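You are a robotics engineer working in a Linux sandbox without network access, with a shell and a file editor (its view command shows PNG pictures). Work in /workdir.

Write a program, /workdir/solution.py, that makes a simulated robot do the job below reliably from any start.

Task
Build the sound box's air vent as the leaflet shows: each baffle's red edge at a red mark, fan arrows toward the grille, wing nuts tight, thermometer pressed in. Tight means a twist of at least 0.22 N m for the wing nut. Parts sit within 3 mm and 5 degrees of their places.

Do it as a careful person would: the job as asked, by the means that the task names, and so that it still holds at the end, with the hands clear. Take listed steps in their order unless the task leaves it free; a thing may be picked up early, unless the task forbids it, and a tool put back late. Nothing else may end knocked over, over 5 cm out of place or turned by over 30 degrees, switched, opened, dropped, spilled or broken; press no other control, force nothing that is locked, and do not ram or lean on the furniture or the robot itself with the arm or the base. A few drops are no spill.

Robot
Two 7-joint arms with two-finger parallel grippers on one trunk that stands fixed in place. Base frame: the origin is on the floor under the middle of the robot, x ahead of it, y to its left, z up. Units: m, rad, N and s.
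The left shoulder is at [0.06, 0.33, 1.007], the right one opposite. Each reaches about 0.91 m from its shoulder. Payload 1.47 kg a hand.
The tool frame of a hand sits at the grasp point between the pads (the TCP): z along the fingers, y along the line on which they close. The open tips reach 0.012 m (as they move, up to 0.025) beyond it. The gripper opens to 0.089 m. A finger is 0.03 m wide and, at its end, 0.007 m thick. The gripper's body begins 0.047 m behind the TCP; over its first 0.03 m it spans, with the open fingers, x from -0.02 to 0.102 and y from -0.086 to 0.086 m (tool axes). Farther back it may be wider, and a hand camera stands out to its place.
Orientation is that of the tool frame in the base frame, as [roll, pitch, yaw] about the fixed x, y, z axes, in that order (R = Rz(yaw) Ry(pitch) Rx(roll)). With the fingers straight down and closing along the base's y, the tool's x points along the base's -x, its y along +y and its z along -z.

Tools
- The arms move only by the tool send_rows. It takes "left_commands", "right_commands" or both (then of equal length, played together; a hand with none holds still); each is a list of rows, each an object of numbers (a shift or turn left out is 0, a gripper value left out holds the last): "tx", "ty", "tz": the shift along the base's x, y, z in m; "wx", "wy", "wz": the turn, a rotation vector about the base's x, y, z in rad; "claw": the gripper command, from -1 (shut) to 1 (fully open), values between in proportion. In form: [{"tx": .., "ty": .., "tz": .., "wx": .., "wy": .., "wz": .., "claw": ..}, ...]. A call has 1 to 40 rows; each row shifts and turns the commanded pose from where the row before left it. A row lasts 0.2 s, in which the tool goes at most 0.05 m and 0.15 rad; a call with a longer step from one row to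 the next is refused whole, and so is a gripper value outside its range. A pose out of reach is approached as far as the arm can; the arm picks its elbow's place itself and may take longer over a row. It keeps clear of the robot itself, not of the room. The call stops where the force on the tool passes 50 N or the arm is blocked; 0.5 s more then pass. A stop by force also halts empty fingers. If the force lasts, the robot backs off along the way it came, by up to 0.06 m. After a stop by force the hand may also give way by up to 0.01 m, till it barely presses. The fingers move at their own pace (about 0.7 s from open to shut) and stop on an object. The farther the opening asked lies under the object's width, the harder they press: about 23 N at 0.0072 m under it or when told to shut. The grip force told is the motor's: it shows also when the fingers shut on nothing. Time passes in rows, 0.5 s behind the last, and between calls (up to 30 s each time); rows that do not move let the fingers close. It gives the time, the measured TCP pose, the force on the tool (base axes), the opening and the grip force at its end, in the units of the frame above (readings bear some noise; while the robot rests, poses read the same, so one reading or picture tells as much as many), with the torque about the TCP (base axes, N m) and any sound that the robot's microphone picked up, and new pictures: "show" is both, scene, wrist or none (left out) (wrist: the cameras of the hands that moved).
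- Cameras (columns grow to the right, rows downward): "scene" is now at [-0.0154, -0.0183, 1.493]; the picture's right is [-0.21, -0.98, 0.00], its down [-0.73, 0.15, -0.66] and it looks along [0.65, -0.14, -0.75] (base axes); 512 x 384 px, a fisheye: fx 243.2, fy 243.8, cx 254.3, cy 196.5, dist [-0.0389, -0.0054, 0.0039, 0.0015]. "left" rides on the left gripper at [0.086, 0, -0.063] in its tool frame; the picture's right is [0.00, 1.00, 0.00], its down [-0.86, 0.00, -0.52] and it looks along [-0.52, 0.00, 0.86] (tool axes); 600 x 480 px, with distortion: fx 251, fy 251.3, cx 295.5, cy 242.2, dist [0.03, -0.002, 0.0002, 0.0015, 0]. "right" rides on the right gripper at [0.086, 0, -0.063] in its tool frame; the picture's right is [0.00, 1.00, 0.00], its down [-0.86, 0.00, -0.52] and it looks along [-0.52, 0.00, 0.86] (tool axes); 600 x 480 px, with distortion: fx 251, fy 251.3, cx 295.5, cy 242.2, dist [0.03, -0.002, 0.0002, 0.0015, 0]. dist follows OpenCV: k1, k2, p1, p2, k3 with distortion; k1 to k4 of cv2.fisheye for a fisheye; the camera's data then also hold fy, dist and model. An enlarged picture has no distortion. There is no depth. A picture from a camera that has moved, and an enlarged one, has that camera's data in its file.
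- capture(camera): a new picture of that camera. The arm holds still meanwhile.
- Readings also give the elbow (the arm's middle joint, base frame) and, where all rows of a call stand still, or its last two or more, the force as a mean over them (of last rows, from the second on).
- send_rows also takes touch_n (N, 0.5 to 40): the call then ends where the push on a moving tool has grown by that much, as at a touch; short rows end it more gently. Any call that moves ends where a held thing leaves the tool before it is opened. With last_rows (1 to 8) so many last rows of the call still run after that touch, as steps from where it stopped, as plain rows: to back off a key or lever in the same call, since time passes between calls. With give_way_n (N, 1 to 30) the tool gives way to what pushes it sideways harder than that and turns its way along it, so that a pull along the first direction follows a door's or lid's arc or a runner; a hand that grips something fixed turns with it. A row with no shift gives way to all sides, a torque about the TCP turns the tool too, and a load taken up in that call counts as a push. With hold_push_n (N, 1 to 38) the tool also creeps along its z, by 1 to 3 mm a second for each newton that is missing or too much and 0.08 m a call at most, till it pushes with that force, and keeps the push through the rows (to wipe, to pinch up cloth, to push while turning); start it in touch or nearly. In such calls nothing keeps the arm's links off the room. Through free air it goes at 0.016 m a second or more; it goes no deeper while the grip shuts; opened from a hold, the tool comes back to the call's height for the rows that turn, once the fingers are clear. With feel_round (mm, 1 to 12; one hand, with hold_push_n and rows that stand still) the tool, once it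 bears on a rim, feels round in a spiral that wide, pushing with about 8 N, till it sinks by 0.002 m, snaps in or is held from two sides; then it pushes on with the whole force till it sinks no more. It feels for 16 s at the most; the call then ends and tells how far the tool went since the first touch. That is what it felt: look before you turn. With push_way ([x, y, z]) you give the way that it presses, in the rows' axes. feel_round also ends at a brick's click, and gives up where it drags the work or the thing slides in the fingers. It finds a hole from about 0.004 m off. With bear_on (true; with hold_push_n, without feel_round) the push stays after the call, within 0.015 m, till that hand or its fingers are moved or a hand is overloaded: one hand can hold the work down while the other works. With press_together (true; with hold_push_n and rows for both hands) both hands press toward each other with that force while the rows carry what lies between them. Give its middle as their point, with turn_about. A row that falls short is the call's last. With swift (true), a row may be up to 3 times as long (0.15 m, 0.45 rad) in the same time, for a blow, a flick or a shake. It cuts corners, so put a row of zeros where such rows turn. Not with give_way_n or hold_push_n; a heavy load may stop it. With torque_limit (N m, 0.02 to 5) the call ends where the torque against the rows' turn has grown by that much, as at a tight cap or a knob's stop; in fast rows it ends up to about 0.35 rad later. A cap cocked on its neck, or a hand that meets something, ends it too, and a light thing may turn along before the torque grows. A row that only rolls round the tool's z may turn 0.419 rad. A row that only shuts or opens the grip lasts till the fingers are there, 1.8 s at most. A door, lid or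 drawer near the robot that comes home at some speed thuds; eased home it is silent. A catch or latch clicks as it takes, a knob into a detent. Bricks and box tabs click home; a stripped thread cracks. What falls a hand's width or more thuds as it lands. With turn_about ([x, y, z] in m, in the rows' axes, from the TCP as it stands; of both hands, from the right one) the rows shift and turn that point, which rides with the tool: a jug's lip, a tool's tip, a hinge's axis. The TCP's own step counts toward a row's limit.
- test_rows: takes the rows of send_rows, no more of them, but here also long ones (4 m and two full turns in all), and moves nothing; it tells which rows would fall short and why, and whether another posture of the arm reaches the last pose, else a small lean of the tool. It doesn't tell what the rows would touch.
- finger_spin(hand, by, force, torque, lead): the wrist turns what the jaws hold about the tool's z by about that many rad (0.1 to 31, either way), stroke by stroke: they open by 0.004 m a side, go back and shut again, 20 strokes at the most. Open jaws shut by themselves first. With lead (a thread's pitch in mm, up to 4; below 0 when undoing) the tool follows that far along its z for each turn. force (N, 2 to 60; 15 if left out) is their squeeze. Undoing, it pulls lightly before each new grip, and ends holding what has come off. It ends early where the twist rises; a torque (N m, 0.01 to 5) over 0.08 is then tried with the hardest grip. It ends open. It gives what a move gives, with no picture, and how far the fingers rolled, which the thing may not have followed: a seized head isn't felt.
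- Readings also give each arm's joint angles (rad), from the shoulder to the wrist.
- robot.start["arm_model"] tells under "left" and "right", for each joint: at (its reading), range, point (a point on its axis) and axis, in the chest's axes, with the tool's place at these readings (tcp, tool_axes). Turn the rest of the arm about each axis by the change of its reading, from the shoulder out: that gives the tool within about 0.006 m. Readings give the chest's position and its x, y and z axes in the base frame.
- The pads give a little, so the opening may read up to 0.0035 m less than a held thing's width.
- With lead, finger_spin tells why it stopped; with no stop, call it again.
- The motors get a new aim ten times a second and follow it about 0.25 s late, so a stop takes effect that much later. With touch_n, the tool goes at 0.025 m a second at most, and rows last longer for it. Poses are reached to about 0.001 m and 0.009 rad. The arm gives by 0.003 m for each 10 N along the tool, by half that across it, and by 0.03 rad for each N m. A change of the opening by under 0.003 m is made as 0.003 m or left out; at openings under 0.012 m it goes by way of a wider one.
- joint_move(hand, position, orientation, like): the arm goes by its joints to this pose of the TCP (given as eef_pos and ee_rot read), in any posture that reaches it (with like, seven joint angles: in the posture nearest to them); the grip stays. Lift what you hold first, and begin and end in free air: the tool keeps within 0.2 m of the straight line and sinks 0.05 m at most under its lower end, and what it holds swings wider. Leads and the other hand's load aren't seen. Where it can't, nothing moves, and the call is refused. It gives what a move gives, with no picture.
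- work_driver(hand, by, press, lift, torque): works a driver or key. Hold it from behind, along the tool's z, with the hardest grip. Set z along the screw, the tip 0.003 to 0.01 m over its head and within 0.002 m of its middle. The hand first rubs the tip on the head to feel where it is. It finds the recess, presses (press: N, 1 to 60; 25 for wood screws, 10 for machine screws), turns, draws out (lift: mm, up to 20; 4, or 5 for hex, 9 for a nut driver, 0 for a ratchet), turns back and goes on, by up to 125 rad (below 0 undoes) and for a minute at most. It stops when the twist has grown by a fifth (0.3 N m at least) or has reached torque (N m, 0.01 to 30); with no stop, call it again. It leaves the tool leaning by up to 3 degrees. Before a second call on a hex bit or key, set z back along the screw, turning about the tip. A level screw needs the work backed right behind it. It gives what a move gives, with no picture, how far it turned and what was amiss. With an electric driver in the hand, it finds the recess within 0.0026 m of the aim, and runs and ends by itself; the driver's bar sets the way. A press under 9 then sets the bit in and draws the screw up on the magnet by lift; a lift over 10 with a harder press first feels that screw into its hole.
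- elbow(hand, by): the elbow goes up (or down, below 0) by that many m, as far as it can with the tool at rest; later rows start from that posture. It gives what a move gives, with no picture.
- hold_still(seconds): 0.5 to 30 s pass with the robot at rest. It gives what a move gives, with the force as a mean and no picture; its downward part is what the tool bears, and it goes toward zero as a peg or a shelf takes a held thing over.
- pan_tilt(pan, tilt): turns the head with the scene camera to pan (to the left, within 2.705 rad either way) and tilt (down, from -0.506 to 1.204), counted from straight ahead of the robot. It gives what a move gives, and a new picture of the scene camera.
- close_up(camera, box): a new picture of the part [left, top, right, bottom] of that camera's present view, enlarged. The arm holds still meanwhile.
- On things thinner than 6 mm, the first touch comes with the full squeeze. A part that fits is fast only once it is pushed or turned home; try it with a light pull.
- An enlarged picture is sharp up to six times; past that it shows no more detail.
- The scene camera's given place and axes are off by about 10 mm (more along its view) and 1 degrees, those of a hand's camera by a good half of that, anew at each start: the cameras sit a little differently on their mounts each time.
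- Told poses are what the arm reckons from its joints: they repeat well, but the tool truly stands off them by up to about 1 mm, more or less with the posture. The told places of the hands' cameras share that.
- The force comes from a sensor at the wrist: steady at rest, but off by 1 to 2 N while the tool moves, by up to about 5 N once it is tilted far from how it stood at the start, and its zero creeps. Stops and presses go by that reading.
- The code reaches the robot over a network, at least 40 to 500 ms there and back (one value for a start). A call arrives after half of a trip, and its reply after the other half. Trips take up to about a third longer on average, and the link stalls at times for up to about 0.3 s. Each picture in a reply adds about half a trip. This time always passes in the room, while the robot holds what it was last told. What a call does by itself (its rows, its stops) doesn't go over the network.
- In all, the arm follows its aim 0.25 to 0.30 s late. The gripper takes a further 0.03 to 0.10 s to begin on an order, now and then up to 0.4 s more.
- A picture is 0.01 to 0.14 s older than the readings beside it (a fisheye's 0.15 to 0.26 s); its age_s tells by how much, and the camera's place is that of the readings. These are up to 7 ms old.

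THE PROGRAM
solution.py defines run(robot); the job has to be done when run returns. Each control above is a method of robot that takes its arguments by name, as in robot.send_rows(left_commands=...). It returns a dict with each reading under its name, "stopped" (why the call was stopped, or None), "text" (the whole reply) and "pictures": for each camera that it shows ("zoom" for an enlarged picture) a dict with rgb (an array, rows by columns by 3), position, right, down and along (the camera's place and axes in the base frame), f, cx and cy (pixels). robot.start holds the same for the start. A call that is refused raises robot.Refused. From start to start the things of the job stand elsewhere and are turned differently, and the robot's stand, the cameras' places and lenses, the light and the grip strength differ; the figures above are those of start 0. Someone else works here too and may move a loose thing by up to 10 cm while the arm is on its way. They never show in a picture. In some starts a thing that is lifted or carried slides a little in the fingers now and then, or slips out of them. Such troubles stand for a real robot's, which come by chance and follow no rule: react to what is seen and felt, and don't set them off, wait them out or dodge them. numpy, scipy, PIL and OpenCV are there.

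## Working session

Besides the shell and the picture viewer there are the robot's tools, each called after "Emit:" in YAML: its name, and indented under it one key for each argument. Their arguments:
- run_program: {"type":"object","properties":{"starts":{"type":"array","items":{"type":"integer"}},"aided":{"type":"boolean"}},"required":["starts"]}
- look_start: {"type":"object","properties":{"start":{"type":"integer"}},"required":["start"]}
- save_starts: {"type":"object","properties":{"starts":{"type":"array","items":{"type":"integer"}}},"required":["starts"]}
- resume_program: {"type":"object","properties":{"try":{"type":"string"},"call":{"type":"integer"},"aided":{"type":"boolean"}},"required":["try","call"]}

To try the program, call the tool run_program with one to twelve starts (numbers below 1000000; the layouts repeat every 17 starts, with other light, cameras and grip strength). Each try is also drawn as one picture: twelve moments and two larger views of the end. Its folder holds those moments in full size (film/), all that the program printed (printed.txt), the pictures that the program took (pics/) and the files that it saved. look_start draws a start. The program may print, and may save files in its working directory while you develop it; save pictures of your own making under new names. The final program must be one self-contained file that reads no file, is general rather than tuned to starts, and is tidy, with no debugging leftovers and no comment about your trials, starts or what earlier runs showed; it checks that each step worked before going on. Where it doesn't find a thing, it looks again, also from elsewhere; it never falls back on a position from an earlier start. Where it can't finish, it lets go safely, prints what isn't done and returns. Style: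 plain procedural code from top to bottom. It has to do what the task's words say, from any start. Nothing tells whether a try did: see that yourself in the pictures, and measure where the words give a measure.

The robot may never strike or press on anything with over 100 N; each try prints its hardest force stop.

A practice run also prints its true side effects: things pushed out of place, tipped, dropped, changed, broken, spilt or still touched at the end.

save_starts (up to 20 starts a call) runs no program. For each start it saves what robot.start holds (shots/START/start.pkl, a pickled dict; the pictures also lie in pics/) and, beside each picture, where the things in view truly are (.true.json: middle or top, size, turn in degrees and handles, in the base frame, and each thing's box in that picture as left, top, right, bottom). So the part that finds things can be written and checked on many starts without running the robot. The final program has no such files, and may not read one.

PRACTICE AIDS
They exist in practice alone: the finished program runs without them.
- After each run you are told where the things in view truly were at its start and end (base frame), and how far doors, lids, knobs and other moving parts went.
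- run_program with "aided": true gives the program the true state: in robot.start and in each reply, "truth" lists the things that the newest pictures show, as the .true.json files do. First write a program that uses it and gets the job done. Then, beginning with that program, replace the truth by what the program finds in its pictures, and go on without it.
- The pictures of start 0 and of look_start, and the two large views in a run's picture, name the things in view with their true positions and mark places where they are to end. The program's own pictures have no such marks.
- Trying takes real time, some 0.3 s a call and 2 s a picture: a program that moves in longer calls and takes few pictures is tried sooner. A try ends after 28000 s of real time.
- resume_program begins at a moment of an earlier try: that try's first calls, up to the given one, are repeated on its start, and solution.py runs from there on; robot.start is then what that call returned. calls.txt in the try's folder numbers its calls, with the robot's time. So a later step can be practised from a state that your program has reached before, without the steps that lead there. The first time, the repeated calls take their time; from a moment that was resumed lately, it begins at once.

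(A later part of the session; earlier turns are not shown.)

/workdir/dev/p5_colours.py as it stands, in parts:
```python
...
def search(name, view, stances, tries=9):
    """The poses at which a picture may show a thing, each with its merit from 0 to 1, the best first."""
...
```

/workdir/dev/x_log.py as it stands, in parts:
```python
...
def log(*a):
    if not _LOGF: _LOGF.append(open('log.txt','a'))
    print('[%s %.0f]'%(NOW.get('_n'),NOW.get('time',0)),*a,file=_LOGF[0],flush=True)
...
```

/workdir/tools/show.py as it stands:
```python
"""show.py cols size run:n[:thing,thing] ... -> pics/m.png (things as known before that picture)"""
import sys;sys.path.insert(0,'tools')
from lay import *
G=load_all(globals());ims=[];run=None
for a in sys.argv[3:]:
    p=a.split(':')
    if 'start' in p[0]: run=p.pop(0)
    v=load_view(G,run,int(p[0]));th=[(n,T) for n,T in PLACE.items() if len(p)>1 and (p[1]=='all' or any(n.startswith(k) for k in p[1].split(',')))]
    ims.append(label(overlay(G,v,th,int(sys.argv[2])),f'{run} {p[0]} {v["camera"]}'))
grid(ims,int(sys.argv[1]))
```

Emit:
run_program:
  starts: [0,2,3,5,8,9,11,12,13,14,15,16]
  aided: true

```text
start 0: the program ran to its end; ended at 1646 s after 762 calls; force stops 0; side effects: none; picture: runs/016_start0/film.png
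truly, at the start (base frame, m): plywood duct middle [0.694, -0.141, 0.79], turned -92.0 degrees; green grille middle [0.572, -0.469, 0.781], turned -91.0 degrees; fan middle [0.553, -0.639, 0.776], turned 155.0 degrees; baffle board middle [0.607, 0.282, 0.781], turned -119.0 degrees; baffle board middle [0.583, 0.238, 0.781], turned -119.0 degrees; baffle board middle [0.559, 0.194, 0.781], turned -119.0 degrees; baffle board middle [0.535, 0.151, 0.781], turned -119.0 degrees; dust filter middle [0.573, -0.409, 0.781], turned -91.0 degrees; duct lid middle [0.536, -0.137, 0.746], turned -94.0 degrees; wing nut middle [0.794, -0.401, 0.799], turned -11.0 degrees; dial thermometer middle [0.673, -0.64, 0.742], turned 171.0 degrees; baffle holder middle [0.571, 0.216, 0.741], turned -119.0 degrees
truly, at the end (base frame, m): plywood duct middle [0.679, -0.132, 0.79], turned -88.0 degrees; baffle board middle [0.68, -0.173, 0.786], turned -88.0 degrees; baffle board middle [0.678, -0.077, 0.786], turned -88.0 degrees; baffle board middle [0.679, -0.124, 0.786], turned 92.0 degrees; baffle board middle [0.681, -0.221, 0.786], turned 92.0 degrees; dust filter middle [0.683, -0.268, 0.786], turned -88.0 degrees; duct lid middle [0.679, -0.132, 0.851], turned -88.0 degrees; wing nut middle [0.684, -0.319, 0.853], turned 51.0 degrees; wing nut middle [0.755, -0.457, 0.799], turned 16.0 degrees; dial thermometer middle [0.673, -0.64, 0.742], turned 171.0 degrees; fan holder middle [0.572, -0.474, 0.741], turned -91.0 degrees
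Trouble: the wing nut does not go down into its place
Trouble: the wing nut does not go down into its place
Trouble: the wing nut does not go down into its place
Trouble: the wing nut does not go down into its place
Trouble: the wing nut does not go down into its place
Trouble: the wing nut slipped out of the fingers
Trouble: the wing nut does not go down into its place
Not done: a wing nut is not tight; the thermometer is not pressed in

start 2: the program ran to its end; ended at 1116 s after 499 calls; force stops 0; side effects: none; picture: runs/016_start2/film.png
truly, at the start (base frame, m): plywood duct middle [0.645, -0.036, 0.79], turned -104.0 degrees; green grille middle [0.522, -0.385, 0.781], turned -95.0 degrees; fan middle [0.516, -0.45, 0.78], turned 85.0 degrees; baffle board middle [0.548, 0.39, 0.781], turned -114.0 degrees; baffle board middle [0.528, 0.344, 0.781], turned -114.0 degrees; baffle board middle [0.508, 0.299, 0.781], turned -114.0 degrees; baffle board middle [0.488, 0.253, 0.781], turned -114.0 degrees; dust filter middle [0.528, -0.326, 0.781], turned -95.0 degrees; duct lid middle [0.435, -0.01, 0.746], turned -90.0 degrees; wing nut middle [0.65, -0.37, 0.799], turned -6.0 degrees; dial thermometer middle [0.8, -0.312, 0.742], turned 174.0 degrees; baffle holder middle [0.518, 0.321, 0.741], turned -114.0 degrees
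truly, at the end (base frame, m): plywood duct middle [0.645, -0.037, 0.79], turned -104.0 degrees; baffle board middle [0.624, -0.122, 0.786], turned 76.0 degrees; baffle board middle [0.647, -0.029, 0.786], turned 76.0 degrees; baffle board middle [0.636, -0.076, 0.786], turned -105.0 degrees; baffle board middle [0.659, 0.018, 0.786], turned -104.0 degrees; dust filter middle [0.612, -0.169, 0.786], turned -104.0 degrees; duct lid middle [0.646, -0.037, 0.851], turned -104.0 degrees; wing nut middle [0.599, -0.218, 0.853], turned -112.0 degrees; wing nut middle [0.691, 0.144, 0.853], turned -144.0 degrees; dial thermometer middle [0.666, 0.041, 0.823], turned 82.0 degrees; fan holder middle [0.522, -0.39, 0.741], turned -95.0 degrees
The air vent is built.

start 3: the program ran to its end; ended at 1191 s after 504 calls; force stops 0; side effects: none; picture: runs/016_start3/film.png
truly, at the start (base frame, m): plywood duct middle [0.6, -0.144, 0.79], turned -72.0 degrees; green grille middle [0.426, -0.479, 0.781], turned -77.0 degrees; fan middle [0.58, -0.654, 0.776], turned 86.0 degrees; baffle board middle [0.522, 0.313, 0.781], turned -79.0 degrees; baffle board middle [0.531, 0.264, 0.781], turned -79.0 degrees; baffle board middle [0.54, 0.214, 0.781], turned -79.0 degrees; baffle board middle [0.549, 0.165, 0.781], turned -79.0 degrees; dust filter middle [0.412, -0.421, 0.781], turned -77.0 degrees; duct lid middle [0.396, -0.134, 0.746], turned -93.0 degrees; wing nut middle [0.591, -0.414, 0.799], turned 6.0 degrees; wing nut middle [0.596, -0.469, 0.799], turned 6.0 degrees; dial thermometer middle [0.708, -0.435, 0.742], turned 43.0 degrees; wing nut holder middle [0.597, -0.474, 0.762], turned -84.0 degrees; baffle holder middle [0.535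, 0.239, 0.741], turned -79.0 degrees; fan holder middle [0.427, -0.484, 0.741], turned -77.0 degrees
truly, at the end (base frame, m): plywood duct middle [0.601, -0.144, 0.79], turned -72.0 degrees; baffle board middle [0.585, -0.09, 0.786], turned -72.0 degrees; baffle board middle [0.614, -0.182, 0.786], turned -72.0 degrees; baffle board middle [0.598, -0.136, 0.786], turned 108.0 degrees; baffle board middle [0.628, -0.227, 0.786], turned 108.0 degrees; duct lid middle [0.6, -0.143, 0.851], turned -72.0 degrees; wing nut middle [0.544, 0.034, 0.853], turned -111.0 degrees; wing nut middle [0.658, -0.322, 0.853], turned -131.0 degrees; dial thermometer middle [0.576, -0.067, 0.823], turned 26.0 degrees; fan holder middle [0.427, -0.484, 0.741], turned -77.0 degrees; wing nut holder middle [0.597, -0.474, 0.762], turned -84.0 degrees
Trouble: the right arm was stopped: stopped (right hand): the held thing left the tool; the commanded pose is now the measured one
The air vent is built.

start 5: the program ran to its end; ended at 831 s after 385 calls; force stops 0; side effects: none; picture: runs/016_start5/film.png
truly, at the start (base frame, m): plywood duct middle [0.699, -0.002, 0.79], turned -79.0 degrees; green grille middle [0.574, -0.333, 0.781], turned -93.0 degrees; fan middle [0.641, -0.465, 0.776], turned -102.0 degrees; baffle board middle [0.664, 0.45, 0.781], turned -105.0 degrees; baffle board middle [0.651, 0.402, 0.781], turned -105.0 degrees; baffle board middle [0.638, 0.354, 0.781], turned -105.0 degrees; baffle board middle [0.624, 0.306, 0.781], turned -105.0 degrees; dust filter middle [0.578, -0.273, 0.781], turned -93.0 degrees; duct lid middle [0.493, -0.02, 0.746], turned -88.0 degrees; wing nut middle [0.716, -0.255, 0.799], turned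 -3.0 degrees; dial thermometer middle [0.886, -0.356, 0.742], turned -79.0 degrees; fan holder middle [0.574, -0.338, 0.741], turned -93.0 degrees; wing nut holder middle [0.713, -0.315, 0.762], turned -93.0 degrees
truly, at the end (base frame, m): plywood duct middle [0.686, -0.018, 0.79], turned -80.0 degrees; green grille middle [0.575, -0.333, 0.781], turned -93.0 degrees; fan middle [0.668, 0.087, 0.785], turned -80.0 degrees; baffle board middle [0.664, 0.45, 0.781], turned -105.0 degrees; baffle board middle [0.651, 0.402, 0.781], turned -105.0 degrees; baffle board middle [0.638, 0.354, 0.781], turned -105.0 degrees; baffle board middle [0.624, 0.306, 0.781], turned -105.0 degrees; dust filter middle [0.711, -0.153, 0.786], turned -80.0 degrees; duct lid middle [0.493, -0.02, 0.746], turned -88.0 degrees; wing nut middle [0.716, -0.255, 0.799], turned -3.0 degrees; wing nut middle [0.713, -0.31, 0.799], turned -3.0 degrees; dial thermometer middle [0.886, -0.356, 0.742], turned -79.0 degrees
Trouble: the right arm was stopped: stopped (right hand): the held thing left the tool; the commanded pose is now the measured one
Trouble: the duct is not where it was
Trouble: the duct is not where it was
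Trouble: the duct is not where it was
Trouble: the duct is not where it was
Trouble: the duct is not where it was
Not done: the grille is not in its slot; a baffle is not in its slot; a baffle is not in its slot; a baffle is not in its slot; a baffle is not in its slot; the lid is not on; a wing nut is not tight; a wing nut is not tight; the thermometer is not pressed in

start 8: the program ran to its end; ended at 1065 s after 481 calls; force stops 0; side effects: none; picture: runs/016_start8/film.png
truly, at the start (base frame, m): plywood duct middle [0.589, -0.161, 0.79], turned -94.0 degrees; green grille middle [0.438, -0.52, 0.781], turned -87.0 degrees; fan middle [0.604, -0.66, 0.776], turned -7.0 degrees; baffle board middle [0.581, 0.305, 0.781], turned -62.0 degrees; baffle board middle [0.605, 0.261, 0.781], turned -62.0 degrees; baffle board middle [0.628, 0.217, 0.781], turned -62.0 degrees; baffle board middle [0.652, 0.172, 0.781], turned -62.0 degrees; dust filter middle [0.435, -0.46, 0.781], turned -87.0 degrees; duct lid middle [0.418, -0.07, 0.746], turned -91.0 degrees; wing nut middle [0.61, -0.41, 0.799], turned 0.0 degrees; dial thermometer middle [0.817, -0.54, 0.742], turned 134.0 degrees; fan holder middle [0.439, -0.525, 0.741], turned -87.0 degrees; wing nut holder middle [0.61, -0.47, 0.762], turned -90.0 degrees
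truly, at the end (base frame, m): plywood duct middle [0.589, -0.161, 0.79], turned -94.0 degrees; baffle board middle [0.593, -0.106, 0.786], turned -94.0 degrees; baffle board middle [0.589, -0.153, 0.786], turned 86.0 degrees; baffle board middle [0.586, -0.202, 0.786], turned -94.0 degrees; baffle board middle [0.583, -0.249, 0.786], turned 86.0 degrees; dust filter middle [0.58, -0.298, 0.786], turned -94.0 degrees; duct lid middle [0.59, -0.161, 0.851], turned -94.0 degrees; wing nut middle [0.601, 0.025, 0.853], turned -93.0 degrees; wing nut middle [0.577, -0.348, 0.853], turned -149.0 degrees; dial thermometer middle [0.595, -0.081, 0.823], turned 83.0 degrees; fan holder middle [0.439, -0.525, 0.741], turned -87.0 degrees
The air vent is built.

start 9: the program ran to its end; ended at 1431 s after 633 calls; force stops 0; side effects: vent dial on the floor; picture: runs/016_start9/film.png
truly, at the start (base frame, m): plywood duct middle [0.717, 0.014, 0.79], turned -87.0 degrees; green grille middle [0.631, -0.322, 0.781], turned -89.0 degrees; fan middle [0.53, -0.383, 0.776], turned 156.0 degrees; baffle board middle [0.731, 0.422, 0.781], turned -98.0 degrees; baffle board middle [0.724, 0.372, 0.781], turned -98.0 degrees; baffle board middle [0.716, 0.323, 0.781], turned -98.0 degrees; baffle board middle [0.709, 0.274, 0.781], turned -98.0 degrees; dust filter middle [0.631, -0.262, 0.781], turned -89.0 degrees; duct lid middle [0.549, 0.011, 0.746], turned -88.0 degrees; wing nut middle [0.751, -0.248, 0.799], turned -2.0 degrees; wing nut middle [0.748, -0.303, 0.799], turned -2.0 degrees; dial thermometer middle [0.714, -0.499, 0.742], turned 81.0 degrees; fan holder middle [0.631, -0.327, 0.741], turned -89.0 degrees; wing nut holder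 middle [0.748, -0.308, 0.762], turned -92.0 degrees
truly, at the end (base frame, m): plywood duct middle [0.731, -0.275, 0.79], turned -74.0 degrees; green grille middle [0.689, -0.132, 0.786], turned -74.0 degrees; fan middle [0.699, -0.172, 0.785], turned -74.0 degrees; baffle board middle [0.731, 0.422, 0.781], turned -98.0 degrees; baffle board middle [0.724, 0.372, 0.781], turned -98.0 degrees; baffle board middle [0.716, 0.323, 0.781], turned -98.0 degrees; baffle board middle [0.709, 0.274, 0.781], turned -98.0 degrees; dust filter middle [0.769, -0.406, 0.786], turned -74.0 degrees; duct lid middle [0.549, 0.011, 0.746], turned -88.0 degrees; wing nut middle [0.813, -0.515, 0.799], turned -3.0 degrees; wing nut middle [0.807, -0.569, 0.799], turned -1.0 degrees
Trouble: the right arm was stopped: stopped (right hand): the held thing left the tool; the commanded pose is now the measured one
Trouble: no hand can bring the baffle to its place
Trouble: no hand can bring the baffle to its place
Trouble: no hand can bring the baffle to its place
Trouble: no hand can bring the baffle to its place
Trouble: no hand can bring the baffle to its place
Trouble: no hand can bring the baffle to its place
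Not done: a baffle is not in its slot; a baffle is not in its slot; a baffle is not in its slot; a baffle is not in its slot; the lid is not on; a wing nut is not tight; a wing nut is not tight; the thermometer is not pressed in

start 11: the program ran to its end; ended at 1034 s after 540 calls; force stops 0; side effects: none; picture: runs/016_start11/film.png
truly, at the start (base frame, m): plywood duct middle [0.632, -0.06, 0.79], turned -78.0 degrees; green grille middle [0.53, -0.38, 0.781], turned -90.0 degrees; fan middle [0.528, -0.583, 0.776], turned -157.0 degrees; baffle board middle [0.483, 0.384, 0.781], turned -98.0 degrees; baffle board middle [0.476, 0.335, 0.781], turned -98.0 degrees; baffle board middle [0.469, 0.285, 0.781], turned -98.0 degrees; baffle board middle [0.462, 0.236, 0.781], turned -98.0 degrees; dust filter middle [0.53, -0.32, 0.781], turned -90.0 degrees; duct lid middle [0.454, -0.033, 0.746], turned -87.0 degrees; wing nut middle [0.643, -0.321, 0.799], turned 0.0 degrees; dial thermometer middle [0.746, -0.401, 0.742], turned 85.0 degrees; baffle holder middle [0.472, 0.31, 0.741], turned -98.0 degrees; fan holder middle [0.53, -0.385, 0.741], turned -90.0 degrees; wing nut holder middle [0.643, -0.381, 0.762], turned -90.0 degrees
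truly, at the end (base frame, m): plywood duct middle [0.632, -0.061, 0.79], turned -78.0 degrees; baffle board middle [0.641, -0.099, 0.786], turned -78.0 degrees; baffle board middle [0.63, -0.053, 0.786], turned 102.0 degrees; baffle board middle [0.621, -0.006, 0.786], turned -78.0 degrees; baffle board middle [0.65, -0.147, 0.786], turned 102.0 degrees; dust filter middle [0.66, -0.194, 0.786], turned -78.0 degrees; duct lid middle [0.632, -0.061, 0.851], turned -78.0 degrees; wing nut middle [0.593, 0.122, 0.853], turned -146.0 degrees; wing nut middle [0.671, -0.244, 0.853], turned -123.0 degrees; dial thermometer middle [0.615, 0.018, 0.823], turned -65.0 degrees; fan holder middle [0.53, -0.385, 0.741], turned -90.0 degrees
Trouble: the wing nut is not where it was
solution.py:1738: UserWarning: Gimbal lock detected. Setting third angle to zero since it is not possible to uniquely determine all angles.
  t=_time.time();pre=_copy.copy(PLACE);r=f(*a,**k);after(r,pre,_time.time()-t,*a,**k);return r
The air vent is built.

start 12: the program ran to its end; ended at 1321 s after 542 calls; force stops 0; side effects: none; picture: runs/016_start12/film.png
truly, at the start (base frame, m): plywood duct middle [0.63, -0.056, 0.79], turned -92.0 degrees; green grille middle [0.546, -0.385, 0.781], turned -88.0 degrees; fan middle [0.43, -0.358, 0.776], turned -161.0 degrees; baffle board middle [0.571, 0.369, 0.781], turned -92.0 degrees; baffle board middle [0.569, 0.319, 0.781], turned -92.0 degrees; baffle board middle [0.567, 0.269, 0.781], turned -92.0 degrees; baffle board middle [0.565, 0.219, 0.781], turned -92.0 degrees; dust filter middle [0.544, -0.325, 0.781], turned -88.0 degrees; duct lid middle [0.484, -0.027, 0.746], turned -88.0 degrees; wing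 nut middle [0.667, -0.312, 0.799], turned 21.0 degrees; wing nut middle [0.687, -0.363, 0.799], turned 21.0 degrees; dial thermometer middle [0.73, -0.474, 0.742], turned 108.0 degrees; baffle holder middle [0.568, 0.294, 0.741], turned -92.0 degrees; fan holder middle [0.546, -0.39, 0.741], turned -88.0 degrees; wing nut holder middle [0.688, -0.367, 0.762], turned -69.0 degrees
truly, at the end (base frame, m): plywood duct middle [0.63, -0.056, 0.79], turned -92.0 degrees; baffle board middle [0.633, 0.0, 0.786], turned -92.0 degrees; baffle board middle [0.626, -0.144, 0.786], turned 88.0 degrees; baffle board middle [0.628, -0.097, 0.786], turned -92.0 degrees; baffle board middle [0.631, -0.048, 0.786], turned 88.0 degrees; dust filter middle [0.625, -0.191, 0.786], turned -92.0 degrees; duct lid middle [0.631, -0.056, 0.851], turned -92.0 degrees; wing nut middle [0.623, -0.243, 0.853], turned -115.0 degrees; wing nut middle [0.638, 0.131, 0.853], turned -146.0 degrees; dial thermometer middle [0.634, 0.024, 0.823], turned 102.0 degrees
Trouble: the fingers did not close on the wing nut
The air vent is built.

start 13: the program did not end by itself; ended at 93 s after 52 calls; force stops 0; side effects: none; picture: runs/016_start13/film.png
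truly, at the start (base frame, m): plywood duct middle [0.634, -0.161, 0.79], turned -94.0 degrees; green grille middle [0.467, -0.491, 0.781], turned -85.0 degrees; fan middle [0.431, -0.614, 0.776], turned -94.0 degrees; baffle board middle [0.589, 0.283, 0.781], turned -70.0 degrees; baffle board middle [0.607, 0.236, 0.781], turned -70.0 degrees; baffle board middle [0.624, 0.189, 0.781], turned -70.0 degrees; baffle board middle [0.641, 0.142, 0.781], turned -70.0 degrees; dust filter middle [0.462, -0.431, 0.781], turned -85.0 degrees; duct lid middle [0.459, -0.149, 0.746], turned -87.0 degrees; wing nut middle [0.652, -0.466, 0.799], turned -1.0 degrees; dial thermometer middle [0.648, -0.586, 0.742], turned 117.0 degrees; fan holder middle [0.468, -0.496, 0.741], turned -85.0 degrees
truly, at the end (base frame, m): plywood duct middle [0.634, -0.161, 0.79], turned -94.0 degrees; green grille middle [0.467, -0.491, 0.781], turned -85.0 degrees; fan middle [0.431, -0.614, 0.776], turned -94.0 degrees; baffle board middle [0.589, 0.283, 0.781], turned -70.0 degrees; baffle board middle [0.607, 0.236, 0.781], turned -70.0 degrees; baffle board middle [0.624, 0.189, 0.781], turned -70.0 degrees; baffle board middle [0.641, 0.142, 0.781], turned -70.0 degrees; dust filter middle [0.462, -0.431, 0.781], turned -85.0 degrees; duct lid middle [0.459, -0.149, 0.746], turned -87.0 degrees; wing nut middle [0.654, -0.411, 0.799], turned -1.0 degrees; wing nut middle [0.652, -0.466, 0.799], turned -1.0 degrees; dial thermometer middle [0.648, -0.586, 0.742], turned 117.0 degrees; fan holder middle [0.468, -0.496, 0.741], turned -85.0 degrees

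start 14: the program did not end by itself; ended at 86 s after 53 calls; force stops 0; side effects: none; picture: runs/016_start14/film.png
truly, at the start (base frame, m): plywood duct middle [0.642, -0.043, 0.79], turned 79.0 degrees; green grille middle [0.555, -0.377, 0.781], turned -88.0 degrees; fan middle [0.457, -0.508, 0.776], turned 70.0 degrees; baffle board middle [0.603, 0.367, 0.781], turned -91.0 degrees; baffle board middle [0.602, 0.317, 0.781], turned -91.0 degrees; baffle board middle [0.601, 0.267, 0.781], turned -91.0 degrees; baffle board middle [0.601, 0.217, 0.781], turned -91.0 degrees; dust filter middle [0.553, -0.317, 0.781], turned -88.0 degrees; duct lid middle [0.451, -0.03, 0.746], turned 97.0 degrees; wing nut middle [0.692, -0.35, 0.799], turned -6.0 degrees; dial thermometer middle [0.787, -0.519, 0.769], turned 32.0 degrees; baffle holder middle [0.602, 0.292, 0.741], turned -91.0 degrees; fan holder middle [0.555, -0.382, 0.741], turned -88.0 degrees
truly, at the end (base frame, m): plywood duct middle [0.642, -0.043, 0.79], turned 79.0 degrees; green grille middle [0.555, -0.377, 0.781], turned -88.0 degrees; fan middle [0.457, -0.508, 0.776], turned 70.0 degrees; baffle board middle [0.603, 0.367, 0.781], turned -91.0 degrees; baffle board middle [0.602, 0.317, 0.781], turned -91.0 degrees; baffle board middle [0.601, 0.267, 0.781], turned -91.0 degrees; baffle board middle [0.601, 0.217, 0.781], turned -91.0 degrees; dust filter middle [0.553, -0.317, 0.781], turned -88.0 degrees; duct lid middle [0.451, -0.03, 0.746], turned 97.0 degrees; wing nut middle [0.692, -0.35, 0.799], turned -6.0 degrees; wing nut middle [0.686, -0.405, 0.799], turned -6.0 degrees; dial thermometer middle [0.787, -0.519, 0.769], turned 32.0 degrees

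start 15: the program ran to its end; ended at 968 s after 418 calls; force stops 0; side effects: none; picture: runs/016_start15/film.png
truly, at the start (base frame, m): plywood duct middle [0.601, -0.109, 0.79], turned -79.0 degrees; green grille middle [0.45, -0.451, 0.781], turned -76.0 degrees; fan middle [0.466, -0.514, 0.78], turned 104.0 degrees; baffle board middle [0.511, 0.324, 0.781], turned -87.0 degrees; baffle board middle [0.514, 0.274, 0.781], turned -87.0 degrees; baffle board middle [0.516, 0.224, 0.781], turned -87.0 degrees; baffle board middle [0.519, 0.174, 0.781], turned -87.0 degrees; dust filter middle [0.435, -0.392, 0.781], turned -76.0 degrees; duct lid middle [0.393, -0.124, 0.746], turned -92.0 degrees; wing nut middle [0.59, -0.367, 0.799], turned 5.0 degrees; wing nut middle [0.594, -0.422, 0.799], turned 5.0 degrees; dial thermometer middle [0.829, -0.493, 0.742], turned -149.0 degrees; baffle holder middle [0.515, 0.249, 0.741], turned -87.0 degrees; fan holder middle [0.451, -0.455, 0.741], turned -76.0 degrees; wing nut holder middle [0.595, -0.427, 0.762], turned -85.0 degrees
truly, at the end (base frame, m): plywood duct middle [0.601, -0.109, 0.79], turned -79.0 degrees; green grille middle [0.449, -0.45, 0.781], turned -75.0 degrees; fan middle [0.526, -0.491, 0.784], turned -175.0 degrees; baffle board middle [0.511, 0.324, 0.781], turned -87.0 degrees; baffle board middle [0.514, 0.274, 0.781], turned -87.0 degrees; baffle board middle [0.516, 0.224, 0.781], turned -87.0 degrees; baffle board middle [0.519, 0.174, 0.781], turned -87.0 degrees; dust filter middle [0.628, -0.243, 0.786], turned -79.0 degrees; duct lid middle [0.393, -0.124, 0.746], turned -92.0 degrees; wing nut middle [0.59, -0.367, 0.799], turned 5.0 degrees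; wing nut middle [0.594, -0.422, 0.799], turned 5.0 degrees; dial thermometer middle [0.829, -0.493, 0.742], turned -149.0 degrees; fan holder middle [0.451, -0.455, 0.741], turned -76.0 degrees
Trouble: the right arm was stopped: stopped (right hand): the held thing left the tool; the commanded pose is now the measured one
Trouble: the fan is not where it was
Trouble: no loose fan is to be seen
Trouble: no loose fan is to be seen
Trouble: the fan is not where it was
Trouble: the fan is not where it was
Not done: the fan is not in its slot; the grille is not in its slot; a baffle is not in its slot; a baffle is not in its slot; a baffle is not in its slot; a baffle is not in its slot; the lid is not on; a wing nut is not tight; a wing nut is not tight; the thermometer is not pressed in

start 16: the program ran to its end; ended at 967 s after 539 calls; force stops 0; side effects: none; picture: runs/016_start16/film.png
truly, at the start (base frame, m): plywood duct middle [0.586, -0.137, 0.79], turned -87.0 degrees; green grille middle [0.353, -0.479, 0.781], turned -90.0 degrees; fan middle [0.353, -0.544, 0.78], turned 90.0 degrees; baffle board middle [0.57, 0.274, 0.781], turned -127.0 degrees; baffle board middle [0.54, 0.234, 0.781], turned -127.0 degrees; baffle board middle [0.509, 0.194, 0.781], turned -127.0 degrees; baffle board middle [0.479, 0.154, 0.781], turned -127.0 degrees; dust filter middle [0.353, -0.419, 0.781], turned -90.0 degrees; duct lid middle [0.389, -0.122, 0.746], turned -95.0 degrees; wing nut middle [0.589, -0.413, 0.799], turned -2.0 degrees; wing nut middle [0.587, -0.468, 0.799], turned -2.0 degrees; dial thermometer middle [0.702, -0.59, 0.742], turned -50.0 degrees; baffle holder middle [0.525, 0.214, 0.741], turned -127.0 degrees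; fan holder middle [0.353, -0.484, 0.741], turned -90.0 degrees; wing nut holder middle [0.587, -0.473, 0.762], turned -92.0 degrees
truly, at the end (base frame, m): plywood duct middle [0.586, -0.137, 0.79], turned -87.0 degrees; baffle board middle [0.585, -0.129, 0.786], turned 92.0 degrees; baffle board middle [0.584, -0.082, 0.786], turned -87.0 degrees; baffle board middle [0.587, -0.177, 0.786], turned -88.0 degrees; baffle board middle [0.589, -0.225, 0.786], turned 93.0 degrees; dust filter middle [0.591, -0.273, 0.786], turned -88.0 degrees; duct lid middle [0.586, -0.138, 0.851], turned -87.0 degrees; wing nut middle [0.577, 0.05, 0.853], turned -88.0 degrees; wing nut middle [0.594, -0.324, 0.853], turned -139.0 degrees; dial thermometer middle [0.582, -0.058, 0.823], turned -163.0 degrees; fan holder middle [0.353, -0.483, 0.741], turned -90.0 degrees; wing nut holder middle [0.587, -0.473, 0.762], turned -92.0 degrees
Trouble: the baffle is not where it was
Trouble: the baffle is not where it was
Trouble: the baffle is not where it was
The air vent is built.
```

```bash
cd /workdir; cat runs/016_start13/printed.txt runs/016_start14/printed.txt; tail -n 2 runs/016_start13/log.txt | cut -c1-200; dmesg 2>/dev/null | tail -3; free -m; cat /sys/fs/cgroup/memory.events /sys/fs/cgroup/memory.max 2>/dev/null; for s in 3 5 9 15; do echo == $s; grep -B9 -A3 "TROUBLE.*left the tool" runs/016_start$s/log.txt | grep -v "fit \|FOLLOW" | cut -c1-190; done
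```

```text
[52 90] SEARCH baffle 2 ['0.81', '0.81', '0.80'] (642.5 143.3 779.9 | -0.0 0.0 -70.2) ERR(1.5 1.3 -1.1 yaw -0 tilt 0/0) 5.4s
[52 90] SEARCH baffle 3 ['0.81', '0.80', '0.74'] (589.8 284.2 780.0 | -0.0 -0.0 -69.5) ERR(0.8 1.2 -1.0 yaw 0 tilt 0/0) 2.9s
               total        used        free      shared  buff/cache   available
Mem:            3984         407        3129          13         676        3576
Swap:              0           0           0
== 3
[94 236]   . send_ r {'touch_n': 6} (581.5 -653.9 861.6 | -179.8 -0.2 176.5) F [0.1, 0.4, 0.3] M [-0.06, 0.02, 0.0] w 40.8 g 0.1  
[95 240]   . send_ r {'touch_n': 4} (581.5 -654.3 817.3 | -179.8 -0.3 176.5) F [-0.1, 0.1, -0.1] M [-0.01, -0.01, 0.0] w 40.8 g 0.0  
[96 242]   . send_ r  (581.6 -654.4 817.7 | -179.7 -0.2 176.5) F [-0.1, -0.2, 0.1] M [-0.01, -0.02, 0.0] w 24.3 g 27.7  
[97 245]   . send_ r {'touch_n': 12} (581.6 -654.4 847.6 | -179.8 -0.2 176.5) F [0.4, 0.1, -0.9] M [-0.02, 0.05, -0.02] w 24.8 g 27.5  
[98 246]   . send_ r  (581.2 -654.0 857.8 | -179.8 -0.3 176.5) F [0.0, 0.1, -1.1] M [-0.01, 0.01, 0.0] w 24.8 g 27.6  
[99 248]   . joint r  (580.1 -654.8 997.3 | -179.8 -0.3 176.6) F [-0.3, 0.6, -1.0] M [-0.08, -0.04, -0.01] w 24.8 g 28.1  
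[100 250]   . joint r  (609.4 -598.4 994.6 | 179.8 0.2 -165.7) F [2.6, 4.0, -0.5] M [-0.41, 0.27, 0.0] w 0.0 g 17.2 STOP stopped (right hand): the held thing left the tool thud
[100 250] TROUBLE the right arm was stopped: stopped (right hand): the held thing left the tool; the commanded pose is now the measured one
[100 250] TROUBLE the fan slipped out of the fingers
[101 252]   . send_ r  (605.5 -605.2 993.8 | -180.0 -0.1 -166.5) F [-0.1, 0.1, 0.1] M [-0.02, -0.01, -0.01] w 34.8 g 0.0  
[102 254]   . send_ r  (605.6 -605.5 1034.5 | -179.9 -0.1 -166.6) F [0.0, 0.1, -0.3] M [-0.02, -0.01, 0.0] w 34.8 g 0.1  
== 5
[145 342] STEP 3 put_in_plate (['grille'], 149, [0.0, 180.0]) real 591 cpu 67
[145 342] PLAN grille right to duct cost 1.4 grasp (0.0 2.5 50.4 | 180.0 -25.0 -90.0) 0.3s
[146 345]   . joint l  (300.1 600.0 1060.4 | -179.9 20.1 114.9) F [0.1, 0.2, -0.6] M [-0.05, 0.0, -0.01] w 88.8 g 0.1  
[147 346]   . hold_ l  (300.1 600.0 1060.4 | -179.9 20.1 114.9) F [0.2, 0.2, -0.8] M [-0.06, 0.02, -0.02] w 88.8 g 0.0  
[148 348]   . send_ r  (646.3 102.1 859.5 | -179.9 -25.0 9.4) F [0.4, -0.2, 0.1] M [0.0, 0.07, 0.0] w 24.0 g 4.2  
[149 350]   . joint r  (671.0 10.3 875.9 | 179.2 -25.6 7.0) F [4.2, -5.3, 2.0] M [0.46, 0.45, 0.21] w 22.0 g 0.0 STOP stopped (right hand): the held thing left the tool 
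[149 350] TROUBLE the right arm was stopped: stopped (right hand): the held thing left the tool; the commanded pose is now the measured one
[150 352]   . joint r  (589.5 -465.7 976.1 | -176.5 -4.0 -60.0) F [0.2, 0.1, 0.1] M [-0.03, 0.04, -0.01] w 22.0 g 0.1  
[151 356]   . joint r  (300.1 -600.3 1059.4 | -180.0 20.1 -115.0) F [0.1, 0.1, 0.3] M [-0.05, 0.04, -0.01] w 22.0 g 0.0  
[152 357]   . hold_ r  (300.1 -600.3 1059.5 | -180.0 20.1 -115.0) F [0.2, 0.3, 0.2] M [-0.07, 0.04, -0.01] w 22.0 g 0.2  
== 9
[130 318] STEP 3 put_in_plate (['grille'], 149, [0.0, 180.0]) real 572 cpu 61
[130 318] PLAN grille right to duct cost 2.1 grasp (-0.0 -3.9 49.6 | 180.0 -40.0 90.0) 0.3s
[131 321]   . joint l  (299.9 599.7 1060.1 | -179.8 20.1 115.0) F [0.0, 0.2, -0.3] M [-0.02, 0.02, -0.02] w 88.3 g 0.1  
[132 322]   . hold_ l  (299.9 599.7 1060.1 | -179.8 20.1 115.0) F [0.0, 0.4, 0.1] M [-0.04, 0.03, -0.02] w 88.3 g 0.1  
[133 324]   . send_ r  (681.1 120.3 856.8 | -179.5 -30.5 0.5) F [0.1, -0.3, 0.4] M [0.0, 0.06, 0.01] w 24.9 g 7.0  
[134 326]   . joint r  (695.9 -145.6 921.8 | -179.8 -36.5 1.7) F [2.2, -5.8, 2.4] M [0.42, 0.21, 0.28] w 22.0 g 0.1 STOP stopped (right hand): the held thing left the tool 
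[134 326] TROUBLE the right arm was stopped: stopped (right hand): the held thing left the tool; the commanded pose is now the measured one
[135 328]   . joint r  (553.2 -533.5 977.7 | -173.4 -9.4 -65.5) F [-0.1, -0.2, 0.6] M [0.05, 0.03, 0.01] w 22.0 g 0.0  thud
[136 330]   . joint r  (299.9 -599.9 1059.5 | -179.6 19.9 -115.1) F [-0.1, -0.2, 0.5] M [0.02, 0.02, 0.01] w 22.0 g 0.0  
[137 332]   . hold_ r  (300.0 -599.9 1059.5 | -179.8 19.9 -114.9) F [0.1, -0.2, 0.4] M [0.02, 0.03, 0.02] w 22.0 g 0.1  
== 15
[96 246]   . send_ r {'touch_n': 6} (466.2 -512.8 863.0 | 179.8 -0.1 -165.9) F [-0.2, 0.1, -0.2] M [-0.02, -0.03, -0.01] w 40.8 g 0.0  
[97 250]   . send_ r {'touch_n': 4} (465.9 -513.1 818.4 | 179.8 -0.1 -165.9) F [-0.1, 0.4, -0.3] M [-0.06, -0.01, 0.01] w 40.8 g 0.1  
[98 252]   . send_ r  (466.0 -513.3 818.6 | 179.9 0.0 -165.9) F [-0.1, 0.0, -0.4] M [-0.12, -0.04, 0.0] w 24.3 g 28.4  
[99 254]   . send_ r {'touch_n': 12} (466.3 -513.1 848.6 | 179.9 0.0 -165.9) F [-0.2, 0.2, -1.4] M [-0.03, -0.03, -0.01] w 24.3 g 27.5  
[100 256]   . send_ r  (466.4 -513.3 879.1 | 179.9 0.0 -165.9) F [-0.1, -0.1, -1.5] M [0.01, -0.01, -0.01] w 24.3 g 28.2  
[101 259]   . joint r  (466.2 -512.9 939.3 | 179.9 0.0 -165.9) F [0.2, -0.1, -1.2] M [0.01, 0.02, 0.0] w 24.3 g 27.9  
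[102 261]   . joint r  (534.6 -435.1 960.2 | -179.7 -0.5 -130.7) F [0.5, 5.4, -0.3] M [-0.5, 0.01, -0.03] w 0.0 g 17.5 STOP stopped (right hand): the held thing left the tool 
[102 261] TROUBLE the right arm was stopped: stopped (right hand): the held thing left the tool; the commanded pose is now the measured one
[102 261] TROUBLE the fan slipped out of the fingers
[103 262]   . send_ r  (531.5 -444.0 960.3 | -179.6 -0.7 -132.0) F [-0.4, 0.0, -0.2] M [0.0, -0.05, 0.0] w 34.7 g 0.1  
[104 265]   . send_ r  (531.7 -443.7 1000.1 | -179.6 -0.7 -132.0) F [-0.2, 0.1, -0.8] M [0.0, -0.02, 0.0] w 34.7 g 0.1  
```

```bash
cd /workdir && for s in 11 12 16 5; do echo == $s; grep -B4 "TROUBLE the \(wing\|fingers\|baffle\|duct\)" runs/016_start$s/log.txt | cut -c1-170 | head -17; done; echo == 0;  grep -B16 -m1 "TROUBLE" runs/016_start0/log.txt | cut -c1-200
```

```text
== 11
[366 715]   . hold_ l  (460.0 -0.7 823.8 | -180.0 0.0 -90.2) F [0.6, -0.2, 0.1] M [0.02, 0.1, 0.0] w 20.1 g 0.1  
[367 715] fit follow wing nut 1 [('l', 367)] share 0.25 d (0.2 1.4 0.0 | -0.0 0.0 2.8) ERR(0.5 9.0 -2.3 yaw 2 tilt 0/0)
[367 715] fit follow wing nut 1 [('l', 367)] share 0.34 d (1.3 0.4 0.0 | -0.0 0.0 7.5) ERR(1.8 9.4 -2.3 yaw 9 tilt 0/0)
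[367 715] FOLLOW wing nut 1 False colour 0.45
[367 715] TROUBLE the wing nut is not where it was
== 12
[370 924]   . send_ l {'touch_n': 4} (456.5 -0.9 767.3 | 180.0 -0.1 -150.2) F [-0.1, 0.3, -0.1] M [-0.05, -0.02, 0.02] w 19.6 g 0.1  
[371 926]   . send_ l  (456.5 -0.9 767.4 | 180.0 -0.1 -150.2) F [-0.1, 0.4, -0.1] M [-0.06, -0.02, 0.02] w 0.0 g 21.0  
[372 927]   . send_ l  (456.5 -0.9 767.4 | 180.0 -0.1 -150.2) F [-0.2, 0.2, -0.1] M [-0.04, -0.03, 0.02] w 20.0 g 0.2  
[373 929]   . send_ l  (460.3 0.6 827.7 | 180.0 -0.1 -150.2) F [-0.4, 0.3, -0.5] M [-0.05, -0.06, 0.02] w 20.0 g 0.0  
[373 929] TROUBLE the fingers did not close on the wing nut
== 16
[193 376]   . hold_ r  (500.7 204.1 880.5 | 180.0 -0.2 -37.5) F [-0.5, -0.4, -0.1] M [0.07, -0.08, 0.02] w 33.6 g 0.1  
[194 376] fit follow baffle 2 [('r', 194)] share 0.78 d (-0.3 4.3 -0.0 | 0.1 -0.1 -0.4) ERR(3.4 5.1 -0.9 yaw -1 tilt 0/0)
[194 376] fit follow baffle 2 [('r', 194)] share 0.79 d (-1.0 0.9 -0.0 | 0.1 -0.1 -0.0) ERR(2.4 6.0 -1.0 yaw -1 tilt 0/0)
[194 376] FOLLOW baffle 2 False colour 0.61
[194 376] TROUBLE the baffle is not where it was
--
[218 409]   . hold_ r  (501.2 202.9 880.1 | -179.9 -0.3 -37.1) F [-0.3, -0.3, 0.1] M [0.06, -0.05, 0.01] w 33.9 g 0.1  
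[219 409] fit follow baffle 2 [('r', 219)] share 0.77 d (-1.0 5.4 -0.0 | 0.1 -0.1 -0.3) ERR(2.5 6.1 -0.9 yaw -1 tilt 0/0)
[219 409] fit follow baffle 2 [('r', 219)] share 0.76 d (0.0 0.1 -0.0 | 0.1 -0.1 0.0) ERR(2.5 6.2 -1.0 yaw -1 tilt 0/0)
[219 409] FOLLOW baffle 2 False colour 0.74
[219 409] TROUBLE the baffle is not where it was
--
[243 444]   . hold_ r  (500.9 203.4 880.5 | -179.9 -0.1 -37.2) F [-0.2, -0.3, 0.2] M [0.05, -0.04, 0.01] w 34.3 g 0.2  
[244 444] fit follow baffle 2 [('r', 244)] share 0.85 d (-0.9 5.1 -0.0 | 0.1 -0.1 -0.4) ERR(2.7 5.8 -0.9 yaw -1 tilt 0/0)
[244 444] fit follow baffle 2 [('r', 244)] share 0.85 d (0.0 0.1 -0.0 | 0.1 -0.1 -0.1) ERR(2.7 5.9 -0.9 yaw -1 tilt 0/0)
[244 444] FOLLOW baffle 2 False colour 0.74
[244 444] TROUBLE the baffle is not where it was
== 5
[186 426]   . hold_ r  (654.0 148.3 966.1 | -180.0 -25.0 10.2) F [0.3, 0.1, -0.9] M [-0.02, 0.04, -0.01] w 6.0 g 24.7  
[187 426] fit follow duct [('r', 187)] share 0.73 d (0.3 0.5 -0.0 | 0.0 -0.1 0.0) ERR(-3.0 20.1 -0.1 yaw 0 tilt 0/0)
[187 426] fit follow duct [('r', 187)] share 0.73 d (0.1 0.0 0.0 | 0.0 -0.0 0.0) ERR(-3.0 20.1 -0.1 yaw 0 tilt 0/0)
[187 426] FOLLOW duct False colour 0.41
[187 426] TROUBLE the duct is not where it was
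--
[229 505]   . hold_ r  (654.6 148.1 965.4 | 180.0 -29.9 10.4) F [0.4, 0.2, -0.8] M [-0.04, 0.06, -0.02] w 6.0 g 24.3  
[230 505] fit follow duct [('r', 230)] share 0.72 d (0.5 0.2 0.1 | -0.0 -0.0 -0.1) ERR(-2.8 19.8 0.0 yaw 0 tilt 0/0)
[230 505] fit follow duct [('r', 230)] share 0.72 d (0.1 0.0 0.1 | -0.0 -0.0 0.0) ERR(-2.7 19.8 0.1 yaw 0 tilt 0/0)
[230 505] FOLLOW duct False colour 0.41
[230 505] TROUBLE the duct is not where it was
--
[273 606]   . hold_ r  (653.7 147.7 966.0 | 179.7 -25.0 10.1) F [0.1, -0.1, -0.9] M [0.0, 0.0, 0.0] w 6.0 g 24.6  
[274 606] fit follow duct [('r', 274)] share 0.72 d (0.1 -0.3 0.2 | -0.1 -0.0 -0.1) ERR(-3.2 19.4 0.1 yaw 0 tilt 0/0)
[274 606] fit follow duct [('r', 274)] share 0.72 d (0.1 0.0 0.1 | -0.0 -0.0 0.0) ERR(-3.1 19.4 0.2 yaw 0 tilt 0/0)
[274 606] FOLLOW duct False colour 0.43
[274 606] TROUBLE the duct is not where it was
== 0
[310 761] LOWER wing nut 1 10.3
[311 763]   . send_ r  (511.2 -14.1 797.5 | -179.7 -24.3 60.0) F [-1.6, -0.5, -0.8] M [0.12, -0.23, -0.05] w 3.2 g 20.6  
[312 763] fit sight_load wing nut 1 [('r', 312)] share 0.75 d (0.1 0.1 0.2 | 0.0 -0.0 -0.0) ERR(3.6 6.1 10.5 yaw -1 tilt 0/2)
[312 763] fit sight_load wing nut 1 [('r', 312)] share 0.77 d (0.1 0.2 6.4 | 0.4 -0.2 0.0) ERR(3.7 6.3 10.9 yaw -1 tilt 1/2)
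[312 763]   widely 2.4s
[313 768]   . send_ r {'touch_n': 5} (511.8 -14.4 785.8 | -179.8 -24.3 60.1) F [-1.8, -0.6, -0.5] M [0.1, -0.25, -0.06] w 3.2 g 19.8  
[314 771]   . send_ r {'touch_n': 5} (512.0 -14.5 767.9 | -179.7 -24.3 60.1) F [-1.2, -0.8, -0.5] M [0.14, -0.16, -0.01] w 3.2 g 20.4 STOP stopped in row 8 (right hand): the force on the tool changed 
[314 771] LOWER wing nut 1 10.3
[315 773]   . send_ r  (511.2 -14.1 797.4 | -179.5 -23.7 59.9) F [-1.4, -0.6, -0.1] M [0.09, -0.18, -0.05] w 3.2 g 20.7  
[316 773] fit sight_load wing nut 1 [('r', 316)] share 0.75 d (-0.0 -0.0 0.2 | 0.1 -0.0 -0.0) ERR(4.4 6.0 10.4 yaw -1 tilt 0/1)
[316 773] fit sight_load wing nut 1 [('r', 316)] share 0.80 d (-1.2 -1.9 3.8 | -1.6 1.0 -0.1) ERR(3.4 4.3 8.3 yaw -1 tilt 2/1)
[316 773]   widely 3.7s
[317 780]   . send_ r {'touch_n': 5} (511.3 -14.0 785.9 | -179.5 -23.7 59.9) F [-1.7, -0.7, -0.2] M [0.1, -0.22, -0.05] w 3.2 g 19.9  
[318 782]   . send_ r {'touch_n': 5} (511.4 -14.1 768.1 | -179.5 -23.7 59.9) F [-1.6, -0.5, -0.2] M [0.09, -0.21, -0.05] w 3.2 g 20.2 STOP stopped in row 9 (right hand): the force on the tool changed 
[318 782] LOWER wing nut 1 10.7
[319 784]   . send_ r  (511.5 -13.8 797.3 | -179.5 -23.7 60.0) F [-1.8, -0.4, -0.5] M [0.08, -0.24, -0.07] w 3.2 g 20.5  
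[319 784] TROUBLE the wing nut does not go down into its place
```

```bash
cd /workdir && export OMP_NUM_THREADS=1 && cat > tools/stat.py <<'E'
import sys,re,glob,collections,numpy as np
D=collections.defaultdict(list)
for f in sum([glob.glob(f'runs/{a}/log.txt') for a in sys.argv[1:]],[]):
    last=None
    for l in open(f):
        m=re.search(r"fit (\w+) ([a-z ]+?)( \d)? \[\('(\w)'.*share ([\d.]+) d .*?\)(?: ERR\(([-\d.]+) ([-\d.]+) ([-\d.]+))?",l)
        if m:
            last=m;e=np.linalg.norm([float(x) for x in m.groups()[5:8]]) if m[6] else 0
            if m[1]!='follow': D[m[1],m[2],'s' if m[4]=='s' else 'h'].append((float(m[5]),1,e))
        elif 'FOLLOW' in l and 'True' in l: D['follow',last[2],'s' if last[4]=='s' else 'h'].append((float(last[5]),float(l.split()[-1]),e))
for k,v in sorted(D.items()):
    v=np.array(v);p=lambda x:np.percentile(x,(0,10,50)).round(2)
    print(*k,len(v),'share',p(v[:,0]),'merit',p(v[:,0]*v[:,1]),'err',np.percentile(v[:,2],(50,90,100)).round(1))
E
python3 tools/stat.py '016*'; python3 tools/show.py 3 640 016_start16:194:"baffle 2" 016_start15:$(ls runs/016_start15/views | awk -F. '$1>104{print $1+0}' | sed -n 2p):fan 016_start3:$(ls runs/016_start3/views | awk -F. '$1>104{print $1+0}' | sed -n 1p):fan
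```

```text
anchor duct h 70 share [0.73 0.88 0.92] merit [0.73 0.88 0.92] err [1.8 4.8 6.9]
anchor duct s 70 share [0.   0.95 0.97] merit [0.   0.95 0.97] err [0.9 1.5 2.3]
calibrate duct h 96 share [0.95 0.97 0.99] merit [0.95 0.97 0.99] err [ 7.2 15.4 17.8]
find_duct duct s 71 share [0.12 0.24 0.38] merit [0.12 0.24 0.38] err [ 86.2 189.2 282. ]
follow baffle h 56 share [0.72 0.78 0.88] merit [0.54 0.75 0.86] err [1.2 2.3 5.2]
follow baffle s 113 share [0.67 0.88 0.92] merit [0.57 0.72 0.81] err [1.4 3.5 4.2]
follow duct h 79 share [0.86 0.93 0.97] merit [0.76 0.8  0.86] err [0.8 1.9 2.9]
follow duct s 43 share [0.66 0.73 0.97] merit [0.51 0.59 0.9 ] err [ 0.8 16.1 19.9]
follow fan h 23 share [0.5  0.84 0.93] merit [0.41 0.7  0.81] err [1.7 3.1 9. ]
follow fan s 11 share [0.76 0.83 0.87] merit [0.55 0.66 0.72] err [2.9 3.8 3.9]
follow filter h 20 share [0.77 0.94 1.  ] merit [0.7  0.77 0.91] err [1.1 1.4 1.8]
follow filter s 10 share [0.7  0.72 0.74] merit [0.56 0.58 0.69] err [2.2 2.8 5.4]
follow grille h 21 share [0.59 0.63 0.97] merit [0.47 0.59 0.93] err [ 1.6  7.4 19. ]
follow grille s 22 share [0.63 0.64 0.78] merit [0.47 0.49 0.78] err [ 2.7 10.  22.5]
follow leaflet s 52 share [0.65 0.91 0.97] merit [0.45 0.65 0.69] err [0. 0. 0.]
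follow lid h 14 share [0.86 0.87 0.98] merit [0.86 0.87 0.97] err [0.9 1.4 1.7]
follow lid s 30 share [1. 1. 1.] merit [0.86 0.98 1.  ] err [1.3 1.7 2.8]
follow nut holder s 38 share [0.67 0.75 0.87] merit [0.5  0.63 0.8 ] err [0.  3.6 5.3]
follow rack s 76 share [0.89 0.93 0.96] merit [0.73 0.78 0.88] err [0. 0. 0.]
follow thermometer h 18 share [0.5  0.62 0.9 ] merit [0.42 0.51 0.76] err [  1.1 238.9 822. ]
follow thermometer s 31 share [0.57 0.59 0.64] merit [0.43 0.44 0.55] err [ 3.3 13.3 13.8]
follow wing nut h 102 share [0.57 0.78 0.93] merit [0.41 0.73 0.93] err [  1.    2.7 201.7]
sight_load baffle h 51 share [0.66 0.71 0.81] merit [0.66 0.71 0.81] err [1.  1.7 2.6]
sight_load fan h 14 share [0.69 0.76 0.82] merit [0.69 0.76 0.82] err [1.2 1.7 1.8]
sight_load filter h 16 share [0.61 0.8  0.82] merit [0.61 0.8  0.82] err [0.7 1.3 8.6]
sight_load grille h 21 share [0.34 0.77 0.84] merit [0.34 0.77 0.84] err [ 1.6  7.4 18.4]
sight_load lid h 7 share [0.93 0.94 0.95] merit [0.93 0.94 0.95] err [1.2 1.8 2. ]
sight_load thermometer h 15 share [0.6  0.66 0.73] merit [0.6  0.66 0.73] err [1.6 4.7 7.6]
sight_load wing nut h 66 share [0.25 0.44 0.79] merit [0.25 0.44 0.79] err [10.3 12.9 18. ]
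sight_stud stud h 13 share [0.67 0.74 0.99] merit [0.67 0.74 0.99] err [0. 0. 0.]
```

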